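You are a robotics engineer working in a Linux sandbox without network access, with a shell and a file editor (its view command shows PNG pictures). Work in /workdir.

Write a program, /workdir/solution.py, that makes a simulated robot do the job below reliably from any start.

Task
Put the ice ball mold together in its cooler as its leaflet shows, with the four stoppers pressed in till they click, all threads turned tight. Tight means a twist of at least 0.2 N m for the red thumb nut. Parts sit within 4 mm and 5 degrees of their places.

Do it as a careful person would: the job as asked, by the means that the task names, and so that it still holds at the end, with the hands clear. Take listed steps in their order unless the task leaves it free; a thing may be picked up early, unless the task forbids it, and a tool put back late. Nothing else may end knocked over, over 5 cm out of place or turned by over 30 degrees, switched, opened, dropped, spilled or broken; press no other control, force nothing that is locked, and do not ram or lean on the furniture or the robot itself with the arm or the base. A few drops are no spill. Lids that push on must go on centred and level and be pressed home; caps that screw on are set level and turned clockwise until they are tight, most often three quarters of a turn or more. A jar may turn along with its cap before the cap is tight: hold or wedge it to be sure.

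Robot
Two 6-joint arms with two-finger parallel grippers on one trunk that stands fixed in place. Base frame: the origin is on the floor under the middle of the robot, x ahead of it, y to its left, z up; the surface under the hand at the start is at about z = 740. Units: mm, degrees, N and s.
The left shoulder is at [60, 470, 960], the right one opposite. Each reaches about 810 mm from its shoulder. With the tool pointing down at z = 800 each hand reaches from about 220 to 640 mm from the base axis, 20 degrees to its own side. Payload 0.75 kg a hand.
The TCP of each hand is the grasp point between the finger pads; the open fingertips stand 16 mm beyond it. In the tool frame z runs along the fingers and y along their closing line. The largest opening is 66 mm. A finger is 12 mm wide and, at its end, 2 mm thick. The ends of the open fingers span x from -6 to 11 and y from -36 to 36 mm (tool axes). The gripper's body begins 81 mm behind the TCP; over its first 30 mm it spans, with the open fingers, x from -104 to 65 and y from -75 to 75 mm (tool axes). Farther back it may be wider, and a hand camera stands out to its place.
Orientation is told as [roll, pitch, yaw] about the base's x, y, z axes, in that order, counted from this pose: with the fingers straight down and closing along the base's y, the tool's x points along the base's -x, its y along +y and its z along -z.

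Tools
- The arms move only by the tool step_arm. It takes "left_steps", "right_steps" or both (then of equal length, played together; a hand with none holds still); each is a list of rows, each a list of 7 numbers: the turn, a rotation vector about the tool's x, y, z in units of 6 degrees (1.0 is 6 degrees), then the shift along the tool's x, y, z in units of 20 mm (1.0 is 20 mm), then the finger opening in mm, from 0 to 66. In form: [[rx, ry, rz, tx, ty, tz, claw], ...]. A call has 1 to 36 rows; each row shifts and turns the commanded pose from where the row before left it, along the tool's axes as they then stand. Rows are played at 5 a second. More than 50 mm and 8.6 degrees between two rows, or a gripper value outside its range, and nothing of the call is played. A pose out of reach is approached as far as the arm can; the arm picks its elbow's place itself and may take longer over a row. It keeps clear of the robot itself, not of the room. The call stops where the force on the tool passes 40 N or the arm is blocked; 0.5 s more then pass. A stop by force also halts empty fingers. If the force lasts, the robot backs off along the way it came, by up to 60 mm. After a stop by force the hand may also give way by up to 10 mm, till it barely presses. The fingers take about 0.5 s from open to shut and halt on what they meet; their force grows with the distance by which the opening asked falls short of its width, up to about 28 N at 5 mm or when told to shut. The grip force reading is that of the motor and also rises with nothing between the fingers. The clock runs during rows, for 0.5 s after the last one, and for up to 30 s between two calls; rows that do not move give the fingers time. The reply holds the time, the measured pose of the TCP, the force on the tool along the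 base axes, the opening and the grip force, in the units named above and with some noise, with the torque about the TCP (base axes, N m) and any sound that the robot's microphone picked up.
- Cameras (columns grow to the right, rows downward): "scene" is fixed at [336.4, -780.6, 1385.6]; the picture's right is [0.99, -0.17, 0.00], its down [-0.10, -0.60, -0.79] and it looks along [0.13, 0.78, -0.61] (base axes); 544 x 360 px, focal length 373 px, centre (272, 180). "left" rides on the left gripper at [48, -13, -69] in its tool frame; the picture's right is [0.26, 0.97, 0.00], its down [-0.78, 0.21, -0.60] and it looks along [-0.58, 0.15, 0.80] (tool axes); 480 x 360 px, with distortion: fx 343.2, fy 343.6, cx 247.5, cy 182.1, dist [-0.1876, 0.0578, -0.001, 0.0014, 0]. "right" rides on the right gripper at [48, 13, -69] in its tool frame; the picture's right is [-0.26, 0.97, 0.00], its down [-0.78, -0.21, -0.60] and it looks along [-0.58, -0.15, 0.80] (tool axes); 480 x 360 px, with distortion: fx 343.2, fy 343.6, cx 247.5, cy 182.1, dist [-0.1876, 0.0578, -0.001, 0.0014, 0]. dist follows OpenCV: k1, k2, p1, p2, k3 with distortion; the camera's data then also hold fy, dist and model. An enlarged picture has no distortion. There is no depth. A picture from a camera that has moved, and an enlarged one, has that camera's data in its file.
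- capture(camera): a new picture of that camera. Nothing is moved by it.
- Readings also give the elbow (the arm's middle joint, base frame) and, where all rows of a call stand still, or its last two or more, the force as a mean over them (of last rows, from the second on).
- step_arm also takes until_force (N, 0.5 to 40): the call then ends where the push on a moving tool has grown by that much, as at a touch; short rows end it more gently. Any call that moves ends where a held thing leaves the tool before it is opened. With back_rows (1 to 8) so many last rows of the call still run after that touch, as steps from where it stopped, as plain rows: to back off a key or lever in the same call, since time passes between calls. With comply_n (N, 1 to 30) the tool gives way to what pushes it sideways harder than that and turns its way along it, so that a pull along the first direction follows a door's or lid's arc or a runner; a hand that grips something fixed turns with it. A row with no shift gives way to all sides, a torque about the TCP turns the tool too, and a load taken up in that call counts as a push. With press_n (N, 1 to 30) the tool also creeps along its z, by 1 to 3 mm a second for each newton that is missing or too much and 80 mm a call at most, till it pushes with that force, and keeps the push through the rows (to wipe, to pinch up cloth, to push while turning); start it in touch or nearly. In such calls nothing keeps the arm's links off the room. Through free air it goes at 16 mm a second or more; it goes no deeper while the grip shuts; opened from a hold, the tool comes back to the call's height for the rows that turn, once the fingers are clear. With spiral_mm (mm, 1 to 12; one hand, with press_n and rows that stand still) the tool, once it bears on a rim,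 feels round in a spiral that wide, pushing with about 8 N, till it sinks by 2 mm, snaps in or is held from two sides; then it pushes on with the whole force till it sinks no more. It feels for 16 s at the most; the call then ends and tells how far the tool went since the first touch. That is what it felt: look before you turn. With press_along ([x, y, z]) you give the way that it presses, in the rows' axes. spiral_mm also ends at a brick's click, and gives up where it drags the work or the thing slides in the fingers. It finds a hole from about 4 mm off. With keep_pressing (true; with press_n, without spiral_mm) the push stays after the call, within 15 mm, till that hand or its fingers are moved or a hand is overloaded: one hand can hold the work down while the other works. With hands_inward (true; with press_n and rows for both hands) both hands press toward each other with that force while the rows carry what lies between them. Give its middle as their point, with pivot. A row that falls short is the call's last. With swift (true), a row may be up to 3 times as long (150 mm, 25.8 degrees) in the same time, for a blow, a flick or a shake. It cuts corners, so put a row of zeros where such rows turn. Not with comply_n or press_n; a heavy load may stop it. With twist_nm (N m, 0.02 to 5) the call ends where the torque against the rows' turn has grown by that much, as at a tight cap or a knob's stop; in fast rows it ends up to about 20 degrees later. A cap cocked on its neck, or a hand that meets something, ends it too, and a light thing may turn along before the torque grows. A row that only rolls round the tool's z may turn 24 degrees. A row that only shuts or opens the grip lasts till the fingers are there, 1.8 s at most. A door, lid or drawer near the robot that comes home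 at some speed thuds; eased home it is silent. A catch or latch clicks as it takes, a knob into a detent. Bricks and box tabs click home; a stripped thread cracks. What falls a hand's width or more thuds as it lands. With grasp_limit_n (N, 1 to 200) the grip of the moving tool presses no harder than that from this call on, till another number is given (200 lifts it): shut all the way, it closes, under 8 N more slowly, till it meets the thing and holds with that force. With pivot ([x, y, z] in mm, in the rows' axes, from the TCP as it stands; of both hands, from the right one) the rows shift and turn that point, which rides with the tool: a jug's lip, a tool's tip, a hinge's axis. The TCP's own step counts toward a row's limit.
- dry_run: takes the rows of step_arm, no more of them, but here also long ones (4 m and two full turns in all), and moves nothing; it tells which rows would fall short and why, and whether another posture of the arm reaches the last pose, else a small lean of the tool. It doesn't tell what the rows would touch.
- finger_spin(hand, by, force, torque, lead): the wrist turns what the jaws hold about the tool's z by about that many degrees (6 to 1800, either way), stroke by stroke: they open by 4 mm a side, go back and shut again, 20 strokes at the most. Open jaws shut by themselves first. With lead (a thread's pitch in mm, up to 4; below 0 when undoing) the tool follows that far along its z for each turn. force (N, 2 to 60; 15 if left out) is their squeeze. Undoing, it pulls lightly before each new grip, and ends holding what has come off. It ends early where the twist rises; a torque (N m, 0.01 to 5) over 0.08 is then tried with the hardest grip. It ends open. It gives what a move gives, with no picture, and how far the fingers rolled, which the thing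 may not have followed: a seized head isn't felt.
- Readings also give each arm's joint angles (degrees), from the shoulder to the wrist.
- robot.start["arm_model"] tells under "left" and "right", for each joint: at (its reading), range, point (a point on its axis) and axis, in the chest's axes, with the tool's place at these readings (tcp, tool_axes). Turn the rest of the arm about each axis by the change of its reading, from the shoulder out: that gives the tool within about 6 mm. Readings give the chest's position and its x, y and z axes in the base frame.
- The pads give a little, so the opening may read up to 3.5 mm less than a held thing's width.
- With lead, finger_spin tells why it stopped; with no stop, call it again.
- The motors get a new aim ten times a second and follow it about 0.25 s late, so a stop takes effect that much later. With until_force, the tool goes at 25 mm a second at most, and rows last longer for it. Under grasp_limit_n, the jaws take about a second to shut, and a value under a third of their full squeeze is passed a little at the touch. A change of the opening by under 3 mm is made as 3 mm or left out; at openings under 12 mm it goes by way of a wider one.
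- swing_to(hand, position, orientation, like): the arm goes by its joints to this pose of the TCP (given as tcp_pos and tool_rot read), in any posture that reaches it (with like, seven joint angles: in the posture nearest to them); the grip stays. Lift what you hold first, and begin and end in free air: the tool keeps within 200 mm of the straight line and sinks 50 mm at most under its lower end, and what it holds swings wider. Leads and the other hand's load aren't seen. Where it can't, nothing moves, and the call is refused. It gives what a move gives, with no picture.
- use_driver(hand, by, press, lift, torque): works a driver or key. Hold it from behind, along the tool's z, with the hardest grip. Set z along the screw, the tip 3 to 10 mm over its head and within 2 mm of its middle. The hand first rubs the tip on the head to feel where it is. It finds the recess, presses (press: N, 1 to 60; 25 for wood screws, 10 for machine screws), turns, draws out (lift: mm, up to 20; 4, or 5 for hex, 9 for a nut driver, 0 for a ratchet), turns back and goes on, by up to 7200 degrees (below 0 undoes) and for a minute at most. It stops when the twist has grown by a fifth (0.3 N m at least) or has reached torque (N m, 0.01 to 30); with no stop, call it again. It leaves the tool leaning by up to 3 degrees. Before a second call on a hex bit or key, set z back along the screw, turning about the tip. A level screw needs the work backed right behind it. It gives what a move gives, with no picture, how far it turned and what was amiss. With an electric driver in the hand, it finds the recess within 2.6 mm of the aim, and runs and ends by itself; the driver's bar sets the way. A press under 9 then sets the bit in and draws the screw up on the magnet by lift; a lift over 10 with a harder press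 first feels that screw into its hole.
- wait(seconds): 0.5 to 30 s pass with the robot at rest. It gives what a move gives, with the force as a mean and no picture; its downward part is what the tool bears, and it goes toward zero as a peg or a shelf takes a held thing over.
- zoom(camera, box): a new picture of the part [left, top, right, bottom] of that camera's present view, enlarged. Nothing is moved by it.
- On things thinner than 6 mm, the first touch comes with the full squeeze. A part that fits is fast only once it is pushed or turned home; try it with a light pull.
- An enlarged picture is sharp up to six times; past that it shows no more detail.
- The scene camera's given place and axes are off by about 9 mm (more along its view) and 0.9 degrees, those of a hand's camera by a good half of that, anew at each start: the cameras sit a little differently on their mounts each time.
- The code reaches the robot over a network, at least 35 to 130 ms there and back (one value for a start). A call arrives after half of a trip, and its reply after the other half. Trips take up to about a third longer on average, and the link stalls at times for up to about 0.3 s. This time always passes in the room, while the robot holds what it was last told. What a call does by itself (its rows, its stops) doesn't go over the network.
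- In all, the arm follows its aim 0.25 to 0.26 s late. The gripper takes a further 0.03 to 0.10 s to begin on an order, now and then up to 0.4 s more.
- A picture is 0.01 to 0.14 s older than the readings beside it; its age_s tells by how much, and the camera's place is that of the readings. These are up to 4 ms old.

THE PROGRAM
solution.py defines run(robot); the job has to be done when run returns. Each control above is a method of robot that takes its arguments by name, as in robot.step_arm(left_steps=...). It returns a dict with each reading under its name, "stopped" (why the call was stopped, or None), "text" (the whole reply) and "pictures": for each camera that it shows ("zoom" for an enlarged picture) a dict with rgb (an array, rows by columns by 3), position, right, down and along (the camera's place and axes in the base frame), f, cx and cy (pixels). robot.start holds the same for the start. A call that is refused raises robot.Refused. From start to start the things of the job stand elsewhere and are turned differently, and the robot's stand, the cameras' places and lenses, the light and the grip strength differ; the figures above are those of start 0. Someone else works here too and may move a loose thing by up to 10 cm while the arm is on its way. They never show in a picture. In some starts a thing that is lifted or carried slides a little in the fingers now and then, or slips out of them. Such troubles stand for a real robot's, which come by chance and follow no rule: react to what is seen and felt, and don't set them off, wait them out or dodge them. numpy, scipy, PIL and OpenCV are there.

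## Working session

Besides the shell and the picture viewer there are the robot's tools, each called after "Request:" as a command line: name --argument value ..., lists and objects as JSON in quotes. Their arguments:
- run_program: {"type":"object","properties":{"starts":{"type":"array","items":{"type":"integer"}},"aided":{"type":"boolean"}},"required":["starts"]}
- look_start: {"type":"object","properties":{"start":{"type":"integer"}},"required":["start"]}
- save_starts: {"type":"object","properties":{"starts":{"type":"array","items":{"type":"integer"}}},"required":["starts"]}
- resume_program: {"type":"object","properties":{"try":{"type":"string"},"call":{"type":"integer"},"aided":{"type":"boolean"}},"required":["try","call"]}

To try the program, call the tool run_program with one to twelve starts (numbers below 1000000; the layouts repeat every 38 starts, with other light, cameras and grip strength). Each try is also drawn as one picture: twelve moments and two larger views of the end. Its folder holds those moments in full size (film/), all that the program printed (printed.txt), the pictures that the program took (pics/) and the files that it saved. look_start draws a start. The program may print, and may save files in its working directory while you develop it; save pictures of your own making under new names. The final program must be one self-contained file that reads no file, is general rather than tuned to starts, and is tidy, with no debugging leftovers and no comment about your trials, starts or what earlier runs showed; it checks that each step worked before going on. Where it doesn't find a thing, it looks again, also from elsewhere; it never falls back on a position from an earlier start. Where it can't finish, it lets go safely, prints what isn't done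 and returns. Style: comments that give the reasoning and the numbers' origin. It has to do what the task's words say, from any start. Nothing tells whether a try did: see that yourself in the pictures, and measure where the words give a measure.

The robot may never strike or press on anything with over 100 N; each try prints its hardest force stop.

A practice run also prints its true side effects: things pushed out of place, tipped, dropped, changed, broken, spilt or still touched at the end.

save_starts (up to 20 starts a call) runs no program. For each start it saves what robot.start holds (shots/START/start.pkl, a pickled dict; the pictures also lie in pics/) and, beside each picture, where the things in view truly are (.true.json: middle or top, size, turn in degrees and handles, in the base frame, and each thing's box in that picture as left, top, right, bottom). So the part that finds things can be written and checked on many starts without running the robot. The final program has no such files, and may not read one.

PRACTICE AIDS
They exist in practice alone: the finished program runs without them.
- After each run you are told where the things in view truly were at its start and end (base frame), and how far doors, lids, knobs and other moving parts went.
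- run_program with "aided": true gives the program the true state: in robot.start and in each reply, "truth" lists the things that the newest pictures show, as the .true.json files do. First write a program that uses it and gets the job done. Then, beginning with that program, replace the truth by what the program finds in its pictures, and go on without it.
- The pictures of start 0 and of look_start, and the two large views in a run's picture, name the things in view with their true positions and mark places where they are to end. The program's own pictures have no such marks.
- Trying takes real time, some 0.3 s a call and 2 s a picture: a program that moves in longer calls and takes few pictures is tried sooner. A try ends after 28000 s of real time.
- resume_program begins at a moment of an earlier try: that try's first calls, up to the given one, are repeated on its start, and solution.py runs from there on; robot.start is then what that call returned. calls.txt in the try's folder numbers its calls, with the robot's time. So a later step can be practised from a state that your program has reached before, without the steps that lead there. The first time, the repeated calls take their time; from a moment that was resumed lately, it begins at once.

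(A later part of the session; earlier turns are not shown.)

```bash
cd /workdir/dev; cat src/50_world.py
```

```text
# ----------------------------------------------------------------------------
# What is where. The hands lie several degrees off their readings, while the
# parts fit to under a millimetre. So one Kalman filter estimates the arms'
# errors together with the poses of all things, and every picture feeds it.
# ----------------------------------------------------------------------------

# An arm's errors, as standard deviations in mm and degrees. Holding both stands' x and the
# left one's y at their given values pins the frame down.
ARM_ERRORS = np.array([[0, 7, 5, 0.5, 0.5, 1.5],          # the stand's pose
                       [0, 1, 1, 3, 2, 2.5],              # the joints' zeros
                       [0, 0.06, 0.06, 0.5, 0.5, 0],      # bending for each N m of weight
                       [6, 3, 8, 0.7, 0.7, 0.5],          # the camera on its mount
                       [0.3, 0.3, 0.3, 0.08, 0.08, 0.08]])  # the rest, which changes with posture
MOUNT, REST = 3, 4

# How a part may shift between the pads, and the cooler under a touch.
SLIDE = np.array([1.5, 0.3, 1.5, 1.5, 4.0, 1.0])
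NUDGE = np.array([0.7, 0.7, 0.0, 0.0, 0.0, 0.4])


def nominal_mount(hand):
    s = SIDE[hand]
    along = unit(np.array([-0.5765, 0.153 * s, 0.8026]))
    down = unit(np.cross(along, (0.2563 * s, 0.9666, 0)))
    return frame(np.cross(down, along), down, along, (48.4, -12.3 * s, -70.0))


class Thing:
    """One part. `pose` is None until it is found, and in the tool's axes while it is held."""

    def __init__(self, kind, slot):
        self.kind, self.shape, self.slot = kind, kind.shape, slot
        self.pose = self.holder = None
        self.seated = self.covered = self.seen = False
        self.may_have_tipped = kind in SMALL_PARTS
        self.misses = 0

    def __repr__(self):
        return self.kind.name

    @property
    def lost(self):
        return self.pose is None or self.misses >= 3


class World:
    """The estimates and their joint covariance. Methods that return a pose and a matrix give
    with the latter the pose's step for a change of the estimates."""

    def __init__(self):
        self.joints, self.gap = {}, {}
        self.forget()

    def forget(self):
        self.errors = {hand: np.zeros_like(ARM_ERRORS) for hand in SIDE}
        self.slots = dict(zip(SIDE, np.arange(2 * ARM_ERRORS.size).reshape(2, -1, 6)))
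        kinds = [kind for kind, count in KIT.items() for _ in range(count)]
        self.things = [Thing(kind, 2 * ARM_ERRORS.size + 6 * k + np.arange(6))
                       for k, kind in enumerate(kinds)]
        self.cov = np.diag(np.r_[ARM_ERRORS.ravel(), ARM_ERRORS.ravel(), np.zeros(6 * len(kinds))] ** 2)
        self.cov[1, 1] = 0
        self.rear = self.right_end = None

    def save(self):
        return ({hand: errors.copy() for hand, errors in self.errors.items()}, self.cov.copy(),
                dict(self.joints), [dict(vars(thing)) for thing in self.things])

    def restore(self, saved):
        errors, cov, joints, things = saved
        self.errors = {hand: errors[hand].copy() for hand in SIDE}
        self.cov, self.joints = cov.copy(), dict(joints)
        for thing, fields in zip(self.things, things):
            vars(thing).update(fields)

    def all(self, *kinds):
        return [thing for thing in self.things if thing.kind in kinds]

    def known(self):
        return [thing for thing in self.things if thing.pose is not None]

    def missing(self, kind, point):
        """The lost thing of a kind that is likeliest to turn up at a point, or None."""
        return min((thing for thing in self.all(kind) if thing.lost and not (thing.holder or thing.seated)),
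                   key=lambda thing: 200 if thing.pose is None else norm(thing.pose[:3, 3] - point),
                   default=None)

    def within_reach(self, point):
        """Farther back there are only the leaflet's drawings of the parts."""
        return (all(low < value < high for value, (low, high) in zip(point, WORKSPACE))
                and (self.rear is None or point[0] < self.rear + 45))

    def stack(self):
        """The cooler and all that is seated in it."""
        return self.all(COOLER) + [thing for thing in self.things if thing.seated]

    def covers(self, thing, point):
        """Whether a point lies over a thing's footprint."""
        return thing.kind.body.radius_of(apply(inv(self.where(thing)), point)) < thing.kind.radius

    def ground(self, point):
        return TABLE + BOARD * any(self.covers(board, point) for board in self.all(*BOARDS))

    def room(self, points, apart_from):
        """How near some points come to the things and the furniture, up to 20 mm."""
        x, y, z = (points - UP * TABLE).T
        if self.rear is None:
            # Before the first look, the tallest part could be anywhere.
            nearest = min(20, z.min() - BOARD - HOOD.shape.height - 10)
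        else:
            # The leaflet leans back behind the kit, and other people's things lie to its right.
            leaflet = np.maximum(self.rear + 0.4 * z - x, z - 250)
            clutter = np.maximum(y - self.right_end, z - 70)
            nearest = min(20, z.min(), x.min() - TRUNK_FRONT, leaflet.min(), clutter.min())
        return self.room_from_things(points, apart_from, nearest)

    def room_from_things(self, points, apart_from, nearest):
        low, high = points.min(axis=0), points.max(axis=0)
        for thing in self.known():
            T = self.where(thing)
            middle = apply(T, thing.shape.middle)
            if thing not in apart_from and norm(middle - np.clip(middle, low, high)) < thing.shape.reach + nearest:
                near = points[np.square(points - middle).sum(axis=1) < (thing.shape.reach + 20) ** 2]
                nearest = thing.shape.distance(apply(inv(T), near)).min(initial=nearest)
        return nearest

    def first_hit(self, start, direction):
        """Where a ray that leads downward first meets the table or a thing."""
        lost = [thing for thing in self.things if thing.lost or thing.holder]
        for z in np.arange(min(start[2], TABLE + 170), TABLE, -2.0):
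            point = start + direction * (z - start[2]) / direction[2]
            if self.room_from_things(point[None], lost, 2) < 1:
                return point
        return start + direction * (TABLE - start[2]) / direction[2]

    def room_from_hand(self, points, hand):
        """The same for a hand, less the 30 mm at which the robot begins to steer clear by itself."""
        local = apply(inv(self.tool(hand)), points[::3])
        if norm(local, axis=1).min() > 280:
            return 20
        return min(norm(local - np.clip(local, skin.min(axis=0), skin.max(axis=0)), axis=1).min()
                   for skin in (finger_skin(WIDE_OPEN, 1), finger_skin(WIDE_OPEN, -1), *HAND_BODY)) - 30

    # -- the model

    def tool_model(self, hand, q):
        stand, zeros, bending, _, rest = self.errors[hand]
        torques = weight_torques(q, *forward(hand, q))
        T, J = forward(hand, q + zeros + bending * torques)
        T = nudged(nudged(pose(SHOULDER[hand]), stand) @ pose(-SHOULDER[hand]) @ T, rest)
        D = np.zeros((6, len(self.cov)))
        D[:, self.slots[hand].ravel()] = np.hstack(
            [carried(T[:3, 3] - SHOULDER[hand]), J, J * torques, np.zeros((6, 6)), np.eye(6)])
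        return T, D

    def tool(self, hand):
        return self.tool_model(hand, self.joints[hand])[0]

    def joints_for(self, hand, T):
        """The joint readings at which the tool truly has this pose."""
        stand, zeros, bending, _, rest = self.errors[hand]
        T = pose(SHOULDER[hand]) @ inv(nudged(pose(SHOULDER[hand]), stand)) @ nudged(T, -rest)
        q = inverse(hand, T) - zeros
        return q - bending * weight_torques(q, *forward(hand, q))

    def mount(self, hand):
        return nudged(nominal_mount(hand), self.errors[hand][MOUNT])

    def _riding(self, hand, local, slot):
        T, D = self.tool_model(hand, self.joints[hand])
        D = carried(T[:3, :3] @ local[:3, 3]) @ D
        D[:, slot] = turned(T)
        return T @ local, D

    def camera_model(self, hand):
        return self._riding(hand, self.mount(hand), self.slots[hand][MOUNT])

    def thing_model(self, thing):
        if thing.holder:
            return self._riding(thing.holder, thing.pose, thing.slot)
        return thing.pose, np.eye(6, len(self.cov), thing.slot[0])

    def where(self, thing):
        return self.thing_model(thing)[0] if thing.holder else thing.pose

    def middle(self, thing):
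        return apply(self.where(thing), thing.shape.middle)

    # -- what makes the estimates less sure

    def note(self, hand, q):
        """Takes new joint readings. The unexplained rest fades over some 15 degrees of travel."""
        travel = np.abs(q - self.joints.get(hand, q)).max()
        self.joints[hand] = q
        kept, slot = np.exp(-travel / 15 - 0.03 * (travel > 0.1)), self.slots[hand][REST]
        self.errors[hand][REST] *= kept
        self.cov[slot] *= kept
        self.cov[:, slot] *= kept
        self.cov[slot, slot] += (1 - kept ** 2) * ARM_ERRORS[REST] ** 2

    def put(self, thing, T, doubt, holder=None):
        """Forgets what was known of a thing's pose for this one, with these standard deviations."""
        thing.pose, thing.holder, thing.misses = T, holder, 0
        self.cov[thing.slot] = self.cov[:, thing.slot] = 0
        self.shake([thing], doubt)

    def shake(self, things, doubt):
        """Allows that these things have moved as one, about the first of them or the pads."""
        centre = PADS if things[0].holder else things[0].pose[:3, 3]
        G = np.zeros((len(self.cov), 6))
        for thing in things:
            G[thing.slot] = carried(thing.pose[:3, 3] - centre) * doubt
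        self.cov += G @ G.T

    def jostle(self, scale=1.0):
        """Allows for a touch: the cooler slides on the table, the carrier in the cooler, and
        each part a little in its seat."""
        stack = self.stack()
        self.shake(stack, scale * NUDGE)
        if stack[2:]:
            self.shake(stack[2:], NUDGE)
        for thing in stack[3:]:
            self.shake([thing], 0.3 * NUDGE)

    # -- what makes them surer

    def absorb(self, sighting, D, spread):
        self._update(sighting.step, sighting.information, D, spread)

    def assume(self, thing, T, doubt, on=None):
        """Takes a pose that a thing must have, on the table or on another, as if it were measured."""
        D, H = self.thing_model(thing)[1], np.diag(1 / np.square(doubt))
        if on:
            D = D - carried(T[:3, 3] - on.pose[:3, 3]) @ self.thing_model(on)[1]
        spread = D @ self.cov @ D.T + 1e-6 * np.eye(6)
        step = np.linalg.solve(np.linalg.inv(spread) + H, H @ difference(T, thing.pose))
        self._update(step, H, D, spread)

    def _update(self, step, H, D, spread):
        """The Kalman update, in a form that allows for directions that a picture can't tell."""
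        shared = self.cov @ D.T
        change = shared @ np.linalg.solve(spread, step)
        self.cov -= shared @ np.linalg.solve(np.eye(6) + H @ spread, H) @ shared.T
        self.cov = (self.cov + self.cov.T) / 2
        for hand, slots in self.slots.items():
            self.errors[hand] += change[slots]
        for thing in self.known():
            thing.pose = nudged(thing.pose, change[thing.slot])

    def find_fingers(self, hand, pictures):
        """Ties a camera to its open fingertips, which alone stay sharp in the mean of some pictures.

        The camera is least sure along its own view, so the fit starts from several distances.
        """
        view = View(dict(pictures[0], rgb=np.mean([picture["rgb"] for picture in pictures], axis=0)))
        fingers, mount = FingerEdges(self.gap[hand]), self.mount(hand)
        D = np.zeros((6, len(self.cov)))
        D[:, self.slots[hand][MOUNT]] = -turned(inv(mount)) @ carried(-mount[:3, 3])
        spread = D @ self.cov @ D.T + np.diag([0.05, 0.05, 0.1, 0.15, 0.2, 0.1]) ** 2
        best = max((Sighting(view, fingers, "black", raised(inv(mount), farther), spread, first_reach=16)
                    for farther in range(-28, 29, 4)), key=lambda sighting: sighting.support)
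        best.step = difference(best.pose, inv(mount))
        self.absorb(best, D, spread)


class Glance:
    """Brings the world up to date with one picture of a hand's camera."""

    def __init__(self, world, hand, picture):
        self.world, self.hand, self.view = world, hand, View(picture)
        self.joints = dict(world.joints)
        self.recall()
        for other in SIDE:
            T, gap = inv(self.camera) @ world.tool(other), round(world.gap[other])
            body = () if other == hand else HAND_BODY
            for skin in (finger_skin(gap, 1), finger_skin(gap, -1)) + body:
                self.view.blank(self.view.clear, apply(T, skin),
                                self.view.f * (0.012 if other == hand else 0.005))
        for thing in world.things:
            thing.seen = False

    def recall(self):
        """Sets the world's arms as they stood for this picture."""
        for hand, q in self.joints.items():
            self.world.note(hand, q)
        self.camera, self.camera_D = self.world.camera_model(self.hand)

    def sight(self, thing, within=np.inf):
        """Fits a thing near its estimate; returns what World.absorb takes."""
        world, back = self.world, inv(self.camera)
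        T, D = world.thing_model(thing)
        D = turned(back) @ (D - carried(T[:3, 3] - self.camera[:3, 3]) @ self.camera_D)
        middle = apply(back @ T, thing.shape.middle)
        # An outline that is off all round, by the model or by glare, misleads about the
        # distance and the tilt: the more so, the smaller the thing.
        off = 0.1 + 0.2 * norm(middle) / self.view.f
        floor = np.diag([off] * 3 + [1.5 * off / thing.kind.radius / RAD] * 3) ** 2
        floor[:3, :3] += np.outer(middle, middle) * (off / thing.kind.radius) ** 2
        to_origin = carried((back @ T)[:3, 3] - middle)
        spread = D @ world.cov @ D.T + to_origin @ floor @ to_origin.T
        others = []
        for other in world.known():
            U = back @ world.where(other)
            centre = apply(U, other.shape.middle)
            if (other is not thing and other.kind not in BOARDS
                    and norm(np.cross(centre, unit(middle))) < other.shape.reach + thing.shape.reach):
                others.append((other.shape, inv(U)))
        return Sighting(self.view, thing.shape, thing.kind.colour, back @ T, spread, others, within), D, spread

    def accept(self, thing, found):
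        self.world.absorb(*found)
        self.camera, self.camera_D = self.world.camera_model(self.hand)
        thing.seen, thing.misses = True, 0

    def grid(self, xs, ys, z):
        """The pixels that show a level grid of points."""
        back = inv(self.camera)
        return self.view.project(apply(back, UP * z) + xs[:, None, None] * back[:3, 0]
                                 + ys[:, None] * back[:3, 1])

    def size_of(self, kind, point):
        """The radius in pixels of such a thing at that point."""
        return self.view.f * kind.radius / norm(point - self.camera[:3, 3])

    def in_frame(self, thing):
        middle = apply(inv(self.camera), self.world.middle(thing))
        edge = self.view.size / 2 + 1.3 * self.view.f * thing.shape.reach / max(middle[2], 1)
        return middle[2] > 0 and (abs(self.view.project(middle) - self.view.size / 2) < edge).all()

    def may_show(self, thing):
        return (thing.kind in PARTS and not thing.covered and self.in_frame(thing)
                and self.size_of(thing.kind, self.world.middle(thing)) > 13)

    def track(self, thing):
        """Refines a known thing. One that is well in view but not found there earns a miss.

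        Returns whether it was found, or None if the picture can't tell.
        """
        if not self.may_show(thing):
            return None
        found = self.sight(thing)
        sighting = found[0]
        plenty = sighting.share > 0.35 or sighting.extent > 500
        if sighting.searched:
            good = plenty and sighting.support > 0.6 and sighting.fill > 0.3
        else:
            good = ((sighting.share > 0.08 or sighting.extent > 120)
                    and sighting.support > (0.5 if sighting.fill > 0.3 else 0.6))
        if good and sighting.surprise < 25:
            self.accept(thing, found)
            return True
        if plenty:
            thing.misses += 3 if sighting.fill < 0.2 and sighting.support < 0.45 else 1
            return False
        return None

    def track_all(self):
        """The surest fits go first: they pin the camera down, so that no other takes a wrong edge."""
        first = {thing: self.sight(thing)[0] for thing in self.world.known() if self.may_show(thing)}
        sureness = {thing: fit.support - fit.surprise / 100 + 0.1 * np.log(min(fit.extent, 500))
                    for thing, fit in first.items() if fit.share}
        for thing in sorted(sureness, key=sureness.get, reverse=True):
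            self.track(thing)

    def identify(self, thing, place):
        """Tries the ways that a thing can stand at a place, and keeps the best if it is good."""
        world, kind, tries = self.world, thing.kind, []
        before = world.save()
        doubt = (30, 30, 4, 1.5, 1.5, 15) if kind.period else (30, 30, 4, 7, 7, 15)
        turns = [np.eye(4)] + [rot_z(90)] * (kind in (PAN, CARRIER))
        if not kind.period:
            # It may lean on a board's edge.
            turns += [rot_z(yaw) @ rot_y(17) for yaw in range(0, 360, 60)]
        bulk = pose(UP * np.mean(kind.levels))
        for T in (place @ bulk @ turn @ inv(bulk) for turn in turns):
            world.put(thing, T, doubt)
            tries.append((T, self.sight(thing, within=6 + kind.radius / 8)))
        T, found = max(tries, key=lambda one: one[1][0].merit() * (1.06 if lean_of(one[0]) < 1 else 1))
        if found[0].convincing and found[0].share > 0.55:
            world.put(thing, T, doubt)
            self.accept(thing, found)
        else:
            world.restore(before)

    def search(self, *kinds):
        """Looks for lost things that stand on the table or a board, where nothing is known to be."""
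        world = self.world
        for kind in (kind for kind in kinds if world.missing(kind, UP)):
            for place in likely_places(self, kind, TABLE if kind is COOLER else TABLE + BOARD):
                point = place[:3, 3]
                thing = world.missing(kind, point)
                taken = any(norm((world.middle(other) - point)[:2]) < 0.7 * (other.kind.radius + kind.radius)
                            or (other.kind.period and world.covers(other, point))
                            for other in world.all(*PARTS) if not other.lost)
                if thing and not (taken or thing.may_have_tipped) and world.within_reach(point):
                    self.identify(thing, place)

    def strays(self, kind):
        """Points, likeliest first, where a kind's colour shows although no known thing has it."""
        world, view, back = self.world, self.view, inv(self.camera)
        layer = view.clear * view.colours[kind.colour]
        for thing in world.all(*PARTS):
            alike = len({thing.kind.colour, kind.colour} - {"white", "grey"}) == 0
            if (alike or thing.kind.colour == kind.colour) and not thing.lost:
                view.blank(layer, apply(back @ world.where(thing), thing.shape.point[::5]), 4)
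        patches = cv2.morphologyEx(np.uint8(layer > 0.4), cv2.MORPH_OPEN, np.ones((3, 3)))
        count, labels, _, centres = cv2.connectedComponentsWithStats(
            cv2.morphologyEx(patches, cv2.MORPH_CLOSE, np.ones((5, 5))))
        found = []
        for amount, pixel in zip(np.bincount(labels.ravel(), layer.ravel())[1:], centres[1:]):
            ray = self.camera[:3, :3] @ unit(np.r_[(pixel - view.centre) / view.f, 1])
            if ray[2] < -0.4:
                far = self.camera[:3, 3] + ray * (TABLE - self.camera[2, 3]) / ray[2]
                share = amount / (np.pi * self.size_of(kind, far) ** 2)
                if 0.12 < share < 5:
                    point = world.first_hit(self.camera[:3, 3], ray) + ray / ray[2] * np.ptp(kind.levels) / 2
                    if world.within_reach(point):
                        found.append((abs(np.log(share)), point))
        return [point for _, point in sorted(found, key=lambda one: one[0])]
```

```bash
cd /workdir/dev; cat src/60_arm.py src/70_survey.py
```

```text
# ----------------------------------------------------------------------------
# Moving. Poses are true ones; the world's model turns them into joint readings.
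# ----------------------------------------------------------------------------

# The soft joints sag by so many degrees for each N m of weight, and friction holds them until
# the aim leads by a dead band that grows with the weight.
SAG = np.array([0, 0.16, 0.12, 0.3, 0.3, 0])
DEAD_BAND = np.array([0.22, 0.2, 0.15, 0.1, 0.12, 0.2])
DEAD_BAND_PER_NM = 0.08

# From the shoulder to the wrist, with the elbow still bent by about 20 degrees.
LONGEST_REACH = 597.0


class Setback(Exception):
    """A step went wrong in a way that a new look and another attempt may mend."""


def read_joints(reply, hand):
    """Joint angles finer than their 0.1 degree readings, by weighing in the TCP's reading."""
    s = -SIDE[hand]
    q = np.delete(reply[hand + "_joint angles"], 2) * (s, 1, 1, s, 1, s)
    turn = Rotation.from_euler("xyz", reply[hand + "_tool_rot"], degrees=True).as_rotvec() / RAD
    T, J = forward(hand, q)
    miss = difference(pose(reply[hand + "_tcp_pos"], turn) @ FINGERS_DOWN, T)
    weighted = J.T / np.repeat([0.1, 0.05], 3) ** 2
    return q + np.linalg.solve(weighted @ J + np.eye(6) / 0.03 ** 2, weighted @ miss)


def between(A, B, stride):
    """Poses on the straight way from A (left out) to B, at most `stride` mm or 6 degrees apart."""
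    step = difference(B, A)
    count = int(max(norm(step[:3]) / stride, norm(step[3:]) / 6)) + 1
    return [nudged(A, step * (k + 1) / count) for k in range(count)]


class Arm:
    """One arm with its gripper and camera."""

    def __init__(self, robot, world, hand):
        self.robot, self.world, self.hand = robot, world, hand
        self.lens = {key: robot.start["pictures"][hand][key] for key in ("f", "cx", "cy", "dist")}
        self.opening, self.bias, self.heard = WIDE_OPEN, np.zeros(6), []
        self.other = self.load = self.load_grip = None
        self._read(robot.start)
        self._guess_aim()

    @property
    def pose(self):
        return self.world.tool(self.hand)

    @property
    def joints(self):
        return self.world.joints[self.hand]

    @property
    def gap(self):
        return self.world.gap[self.hand]

    @property
    def twist(self):
        """The N m that act against a clockwise turn of the hand."""
        return -forward(self.hand, self.joints)[0][:3, 2] @ self.reply[self.hand + "_ft_torque"]

    # -- talking to the robot

    def _read(self, reply):
        self.reply = reply
        if reply.get("heard"):
            self.heard.append(reply["heard"])
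        for hand in SIDE:
            self.world.note(hand, read_joints(reply, hand))
            self.world.gap[hand] = reply[hand + "_finger_gap"]

    def _aim_for(self, q, motion=0.0, push=0.0):
        """The pose to command so that the joints, moving that way, come to rest at q while the
        fingertips push down with so many newtons."""
        T, J = forward(self.hand, q)
        pushing = 1e-3 * push * (carried(FINGERTIP * T[:3, 2]) @ J)[2] / RAD
        torques = weight_torques(q, T, J) + pushing
        friction = (DEAD_BAND + DEAD_BAND_PER_NM * abs(torques)) * np.tanh((motion - SAG * pushing) / 0.1)
        return forward(self.hand, q - SAG * torques + friction + self.bias)[0]

    def _guess_aim(self):
        """Rows count from the commanded pose, which isn't told after the robot has changed it."""
        self.aim, self.aim_known = self._aim_for(self.joints), False

    def _fix_aim(self):
        """Only swing_to sets the commanded pose outright. For use in free air."""
        self.bias[:] = 0
        aim = self._aim_for(self.joints)
        turn = Rotation.from_matrix((aim @ inv(FINGERS_DOWN))[:3, :3]).as_euler("xyz", degrees=True)
        try:
            self._read(self.robot.swing_to(hand=self.hand, position=aim[:3, 3].tolist(),
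                                           orientation=turn.tolist(),
                                           like=list(self.reply[self.hand + "_joint angles"])))
            self.aim, self.aim_known = aim, not self.reply["stopped"]
        except self.robot.Refused:
            pass

    def play(self, path, rest=0, push=0.0, **options):
        """Moves through a list of joint readings, then holds still for `rest` rows."""
        rows = []
        for k, (before, q) in enumerate(zip([self.joints] + path, path)):
            aim = self._aim_for(q, q - before, push * (k + 1) / len(path))
            step = difference(aim, self.aim)
            for T in [aim] if norm(step[:3]) < 48 and norm(step[3:]) < 8.4 else between(self.aim, aim, 40):
                row = inv(self.aim) @ T
                rows.append(np.r_[rotvec_of(row) / 6, row[:3, 3] / 20, self.opening].tolist())
                self.aim = T
        self._send(rows + [[0, 0, 0, 0, 0, 0, self.opening]] * rest, **options)

    def _send(self, rows, **options):
        for first in range(0, len(rows), 36):
            self._read(self.robot.step_arm(**{self.hand + "_steps": rows[first:first + 36]}, **options))
            if self.reply["stopped"]:
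                self._guess_aim()
                raise Setback(f"the {self.hand} arm stopped: {self.reply['stopped']}")

    def roll(self, angle):
        """Turns the last joint alone, by the 24 degrees to the row that it may."""
        count = int(np.ceil(abs(angle) / 24))
        self.aim = self.aim @ rot_z(angle)
        self._send([[0, 0, angle / count / 6, 0, 0, 0, self.opening]] * count)

    def grip(self, opening, force=200):
        self.opening = float(opening)
        self.play([], rest=3 if force == 200 else 6, grasp_limit_n=force)

    def picture(self, at=None, width=None):
        """A picture without distortion, enlarged to about `width` mm round a point if given."""
        size = np.array([480.0, 360.0])
        low, part = np.zeros(2), 1.0
        if at is not None:
            point = apply(inv(self.world.camera_model(self.hand)[0]), at)
            ray = np.clip(point[:2] / max(point[2], 1), -1, 1)
            k1, k2 = self.lens["dist"][:2]
            pixel = (self.lens["f"] * ray * (1 + k1 * (ray @ ray) + k2 * (ray @ ray) ** 2)
                     + (self.lens["cx"], self.lens["cy"]))
            part = np.clip(self.lens["f"] * width / norm(point) / size[1], 1 / 6, 1)
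            low = np.clip(pixel - part * size / 2, 0, (1 - part) * size)
        reply = self.robot.zoom(camera=self.hand, box=np.r_[low, low + part * size].round(1).tolist())
        return reply["pictures"]["zoom"]

    def look(self, at=None, width=None):
        glance = Glance(self.world, self.hand, self.picture(at, width))
        glance.track_all()
        return glance

    # -- what the arm can do

    def stretch(self, T):
        """The distance from the shoulder to the wrist at a tool pose."""
        return norm(wrist_of(self.hand, T) - self.world.errors[self.hand][0, :3])

    def strain(self, T):
        """A cost that is small well inside the joints' ranges, and infinite outside."""
        stretch = self.stretch(T)
        if stretch > LONGEST_REACH:
            return np.inf
        q = inverse(self.hand, T) - self.world.errors[self.hand][1]
        # With the wrist nearly straight, its two roll joints would whirl.
        if (q < JOINT_LOW + 5).any() or (q > JOINT_HIGH - 5).any() or q[4] < 15 or abs(q[3]) > 85:
            return np.inf
        return (max(stretch - 560, 0) ** 2 / 25 ** 2 + (q[3] / 45) ** 2
                + max(35 - q[4], 0) ** 2 / 12 ** 2 + max(abs(q[5]) - 150, 0) ** 2 / 15 ** 2)

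    def pulled_in(self, T):
        """The pose, drawn level toward the shoulder as far as it takes to reach it."""
        inward = pose(-3 * unit(wrist_of(self.hand, T) * (1, 1, 0)))
        for _ in range(100):
            if self.stretch(T) <= LONGEST_REACH:
                break
            T = inward @ T
        return T

    def skin(self, T, gap, loaded):
        """Points on the hand, and on its load, at a tool pose."""
        skins = [finger_skin(round(gap), 1), finger_skin(round(gap), -1), *HAND_BODY]
        if loaded and self.load:
            skins.append(apply(self.load.pose, self.load.shape.point[::7]))
        return apply(T, np.vstack(skins))

    def room(self, T):
        """The clearance of the hand and its load at a tool pose, up to 20 mm."""
        points = self.skin(T, max(self.gap, self.opening), True)
        return min(self.world.room(points, (self.load,)), self.world.room_from_hand(points, self.other.hand))

    # -- going places

    def glide(self, T, stride=8.0, rest=1, push=0.0):
        """Goes straight to a pose, `stride` mm to the row."""
        self.play([self.world.joints_for(self.hand, U) for U in between(self.pose, T, stride)], rest, push)

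    def learn(self, T):
        """Takes what is missing to this pose for lasting: all of a large miss, less of a small one."""
        miss = self.world.joints_for(self.hand, T) - self.joints
        self.bias = np.clip(self.bias + 0.8 * miss - 0.45 * np.clip(miss, -0.3, 0.3), -4, 4)

    def settle(self, T, within=0.6, point=(0, 0, FINGERTIP), tries=8):
        """Corrects until a point of the tool is that near its place sideways.

        Each move scatters by about half a millimetre, so the last tenths take a few tries.
        """
        for k in range(tries):
            miss = apply(self.pose, point) - apply(T, point)
            turn = norm(difference(self.pose, T)[3:])
            if max(norm(miss[:2]), abs(miss[2]) / 2.5, turn) < within * (1 + k / tries):
                break
            self.learn(T)
            self.glide(T, rest=0)
        if norm(difference(self.pose, T)) > 4 + within:
            raise Setback(f"the {self.hand} hand doesn't get to its place")

    def _way(self, start, goal, height):
        """Joint readings that lead up to a height, across by the joints, and down to the goal."""
        up, down = ([self.world.joints_for(self.hand, self.pulled_in(U))
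                     for U in [T] + between(T, raised(T, max(height - T[2, 3], 0)), 18)]
                    for T in (start, goal))
        swing = down[-1] - up[-1]
        speeds = np.abs([forward(self.hand, q)[1] @ swing for q in (up[-1], down[-1])]).max(axis=0)
        count = int(max(norm(speeds[:3]) / 26, norm(speeds[3:]) / 7)) + 1
        return up[1:] + [up[-1] + swing * k / count for k in range(1, count)] + down[::-1]

    def travel(self, goal):
        """Goes to a pose by the lowest way that is clear, so that nothing could fall far."""
        start = self.pose
        ends = [(T[:3, 3], self.room(T)) for T in (start, goal)]
        best = (-np.inf, None)
        for rise in (0, 15, 30, 50, 75, 100, 130, 165, 200, 250):
            path = self._way(start, goal, min(start[2, 3], goal[2, 3]) + rise)
            spare = np.inf
            for q in path:
                T = self.world.tool_model(self.hand, q)[0]
                needed = min([14] + [room - 1 + 0.1 * norm(T[:2, 3] - end[:2]) for end, room in ends])
                spare = min(spare, self.room(T) - needed)
                if spare < best[0]:
                    break
            best = max(best, (spare, path), key=lambda one: one[0])
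            if spare >= 0:
                break
        if best[0] < -9:
            raise Setback(f"the {self.hand} arm finds no clear way")
        if not self.aim_known and ends[0][1] > 12:
            self._fix_aim()
        self.play(best[1], rest=2)
        if not self.aim_known and ends[1][1] > 12:
            self._fix_aim()

    def park(self):
        """Waits out of the other arm's way, high over its own end of the table."""
        T = tool_pose((330, 480 * SIDE[self.hand], TABLE + 280), 0)
        if norm(self.pose[:3, 3] - T[:3, 3]) > 60:
            self.travel(T)

    def give_way(self, point):
        if norm((self.pose[:3, 3] - point)[:2]) < 400:
            self.park()

    def viewpoints(self, target, distance, slant=20, roll=None):
        """Poses, best first, that show a point above the fingers, `slant` degrees from overhead."""
        roll = self.joints[5] if roll is None else roll
        ahead = self.world.mount(self.hand) @ rot_x(14)
        options = []
        for lean, turn in product(range(-30, 51, 10), range(-160, 161, 20)):
            T = tool_pose((0, 0, 0), bearing(self.hand, target), lean, turn)
            T[:3, 3] = target - apply(T @ ahead, UP * distance)
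            cost = (self.strain(T) + ((180 - lean_of(T @ ahead) - slant) / 12) ** 2
                    + ((turn - roll) / 60) ** 2)
            options.append((cost, T))
        for cost, T in sorted(options, key=lambda one: one[0]):
            if cost < np.inf and self.room(T) > 18:
                yield T

    def view(self, target, distance, slant=20, roll=None):
        """Brings the camera to bear on a point; tells whether it could."""
        T = next(self.viewpoints(np.asarray(target, float), distance, slant, roll), None)
        if T is not None:
            self.travel(T)
        return T is not None


# ----------------------------------------------------------------------------
# Finding things.
# ----------------------------------------------------------------------------

# Points of the table, with y counted toward the arm's own side, and the hand's roll for each.
# The rolls differ widely because that tells the joints' errors from the camera's.
FIRST_VIEWS = (((480, 330), 0), ((480, 100), -70), ((420, 200), -150), ((560, 300), -60),
               ((500, -60), 0), ((440, 130), 80), ((480, 300), 150), ((560, 120), 40))
SEARCH_VIEWS = ((560, 350), (400, 350), (560, 150), (380, 120), (600, 520), (380, 540), (640, 0),
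                (300, -20), (680, 300), (290, 300))

# The stoppers' wooden sockets, fixed on the small board: behind its middle, and to the left.
SOCKETS_AT = ((80, 111), (80, 69), (80, 27), (80, -15))


def attitudes(kind):
    """Turns, about 30 degrees apart, for the ways in which a thing may come to lie."""
    if kind.period:
        leans = [np.eye(4)] + [rot_z(way) @ rot_y(22) @ rot_z(-way) for way in range(0, 360, 60)]
        return [lean @ rot_z(yaw) for lean in leans for yaw in range(0, kind.period, 15)]
    return [rot_z(way) @ rot_y(tilt) for tilt in range(0, 181, 30)
            for way in np.linspace(0, 360, int(11.5 * np.sin(tilt * RAD)) + 1, endpoint=False)]


class Survey:
    """Looks over the table with the hands' cameras."""

    def __init__(self, world, arms):
        self.world, self.arms = world, arms

    def first_look(self):
        """Learns the arms' errors and where the parts are."""
        world, shots = self.world, []
        for arm in sorted(self.arms, key=lambda one: -SIDE[one.hand] * one.pose[1, 3]):
            arm.park()
        for distance in (390, 440, 360):
            for arm in self.arms:
                for (x, y), roll in FIRST_VIEWS:
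                    s = SIDE[arm.hand]
                    if arm.view((x, s * y, TABLE), distance, roll=s * roll):
                        shots.append((arm.hand, arm.picture(), dict(world.joints)))
                arm.park()
            joints = dict(world.joints)
            # One early mismatch can spoil all that follows; another order then mends that.
            agreed = any(self._digest(shots[k:] + shots[:k]) > 0.85 for k in (1, 9, 4, 12))
            for hand, q in joints.items():
                world.note(hand, q)
            if agreed:
                return
            world.forget()
        raise Setback("the kit isn't to be made out")

    def _digest(self, shots):
        """Builds the world anew from pictures; returns how well they agree with it (0 to 1)."""
        world, glances, outcomes = self.world, [], {hand: [] for hand in SIDE}
        world.forget()
        for hand in SIDE:
            world.find_fingers(hand, [picture for which, picture, _ in shots if which == hand])
        for hand, picture, joints in shots:
            world.joints = dict(joints)
            glances.append(Glance(world, hand, picture))
        # Parts that have twins come second, once the arms are known well enough to tell them apart.
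        for kinds in (LARGE_PARTS, MOLD_HALVES):
            for glance in glances:
                glance.recall()
                outcomes[glance.hand] += [glance.track(thing) for thing in world.all(*kinds)
                                          if thing.pose is not None]
                glance.search(*kinds)
        for thing in world.all(PAN, CARRIER):
            self._tell_way_round(thing, glances)
        if sum(thing.lost for thing in world.all(*LARGE_PARTS, *MOLD_HALVES)) > 1:
            return 0.0
        self._furnish(glances)
        return min(found.count(True) / (found.count(True) + found.count(False) + 1)
                   for found in outcomes.values())

    def _tell_way_round(self, thing, glances):
        """Only a faint tab or thin rods tell a square part's x from its y, so all pictures vote."""
        if thing.lost:
            return
        poses, votes = (thing.pose, thing.pose @ rot_z(90)), np.zeros(2)
        for glance, k in product(glances, (0, 1)):
            glance.recall()
            thing.pose = poses[k]
            votes[k] += max(glance.sight(thing)[0].merit(), 0)
        thing.pose = poses[votes.argmax()]

    def _furnish(self, glances):
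        """Adds the boards under the parts and what stands about, and levels the frame by them."""
        world = self.world
        for glance in glances:
            glance.recall()
        for board, kinds in zip(world.all(*BOARDS), (MOLD_HALVES, LARGE_PARTS[1:])):
            parts = [thing for thing in world.all(*kinds) if not thing.lost]
            near = np.mean([thing.pose[:3, 3] for thing in parts], axis=0)
            near[0] += 40 * (board.kind is SMALL_BOARD)   # its third row lies behind these two
            world.put(board, likely_board(glances, board.kind, near), np.zeros(6))
        for socket, at in zip(world.all(SOCKET), SOCKETS_AT):
            world.put(socket, world.all(SMALL_BOARD)[0].pose @ rot_z(-90) @ pose((*at, BOARD)),
                      (2, 2, 0.7, 0.3, 0.3, 1))
        for thing in world.all(*PARTS):
            if not thing.lost:
                grounds = {world.ground(point) for point in apply(thing.pose, thing.shape.point[::97])}
                if len(grounds) == 1 and abs(thing.pose[2, 3] - min(grounds)) < 4:
                    T = pose((*thing.pose[:2, 3], min(grounds)), UP * heading(thing.pose[:, 0]))
                    world.assume(thing, T, (99, 99, 0.4, 0.3, 0.3, 99))
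        outlines = np.vstack([apply(thing.pose, thing.shape.point) for thing in world.known()
                              if not thing.lost])
        world.rear, world.right_end = outlines[:, 0].max() + 15, outlines[:, 1].min() - 15

    def close_ups(self, kind, point):
        """Yields enlarged pictures of a point from two sides, by the nearer hand."""
        arm = min(self.arms, key=lambda one: norm(SHOULDER[one.hand] - point))
        arm.other.give_way(point)
        arm.opening, roll = WIDE_OPEN, np.clip(arm.joints[5], -70, 70)
        for roll in (roll, roll - np.copysign(110, roll)):
            if arm.view(point, 170 + 1.8 * kind.shape.reach, slant=25, roll=roll):
                yield arm.look(point, 40 + 3 * kind.shape.reach)

    def locate(self, thing, point):
        """Looks for a thing near a point, lying in any way; tells whether it is there."""
        world, kind = self.world, thing.kind
        glances = list(self.close_ups(kind, point))
        if len(glances) == 2 and thing.lost:
            self._locate(thing, point, glances)
        return not thing.lost

    def _locate(self, thing, point, glances):
        world, kind, before = self.world, thing.kind, self.world.save()
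        doubt, best = (15, 15, 12, 12, 12, 12), (0, before)
        for first, second in (glances, glances[::-1]):
            world.restore(before)
            first.recall()
            seed = min(first.strays(kind), key=lambda one: norm(one - point), default=point)
            coloured = 0 < norm(seed - point) < 20 + kind.radius
            within = 5 + kind.radius / 3 + 15 * (not coloured)
            guesses = [pose(seed if coloured else point) @ turn @ pose(-UP * np.mean(kind.levels))
                       for turn in attitudes(kind)]

            def merit(T):
                world.put(thing, T, doubt)
                return first.sight(thing, within)[0].merit()

            # One picture leaves the distance open, and confuses a pose with its mirror image.
            for T in sorted(guesses, key=merit)[-6:]:
                world.restore(before)
                world.put(thing, T, doubt)
                for glance in (first, second):
                    glance.recall()
                    glance.accept(thing, glance.sight(thing, within if glance is first else np.inf))
                fits = []
                for glance in glances:
                    glance.recall()
                    fits.append(glance.sight(thing)[0])
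                total = sum(max(fit.merit(), 0) for fit in fits)
                say('      try', world.where(thing)[:3, 3], round(lean_of(thing.pose)), round(total), [(round(f.share, 2), round(f.support, 2), round(f.fill, 2), round(f.surprise)) for f in fits]) if total > best[0] else None
                if (total > best[0] and sum(fit.share for fit in fits) > 0.7
                        and all(fit.convincing or fit.share < 0.2 for fit in fits)):
                    best = (total, world.save())
        world.restore(best[1])
        say('   locate', thing, point, 'not there' if thing.lost else (world.middle(thing), round(lean_of(thing.pose))))

    def scan(self, arm, kinds, tried):
        """Looks for lost things from where the arm is, then closely at each patch of their colour."""
        world, glance = self.world, arm.look()
        glance.search(*(kind for kind in kinds if kind not in SMALL_PARTS))
        for kind, point in [(kind, point) for kind in kinds if world.missing(kind, UP)
                            for point in glance.strays(kind)[:KIT[kind] + 1]]:
            known = [world.middle(thing) for thing in world.all(kind) if not thing.lost]
            again = sum(other is kind and norm(place - point) < 15 for other, place in tried)
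            if world.missing(kind, point) and again < 2 and all(norm(place - point) > 10 for place in known):
                tried.append((kind, point))
                self.locate(world.missing(kind, point), point)

    def find(self, kinds, near):
        """Looks from one place after another, beginning near a point, until none of these is lost."""
        views = [(arm, np.array([x, SIDE[arm.hand] * y, TABLE]), roll)
                 for roll in (0, 90) for arm in self.arms for x, y in SEARCH_VIEWS]
        arm, tried = min(self.arms, key=lambda one: norm(SHOULDER[one.hand] - near)), []
        for arm, point, roll in ([(arm, near, roll) for roll in (None, 70, -70)]
                                 + sorted(views, key=lambda view: norm(view[1] - near) + 2 * view[2])):
            if not any(self.world.missing(kind, near) for kind in kinds):
                return
            arm.other.give_way(point)
            arm.opening = WIDE_OPEN
            if arm.view(point, 300 + max(kind.radius for kind in kinds if self.world.missing(kind, near)), roll=roll):
                self.scan(arm, kinds, tried)
```

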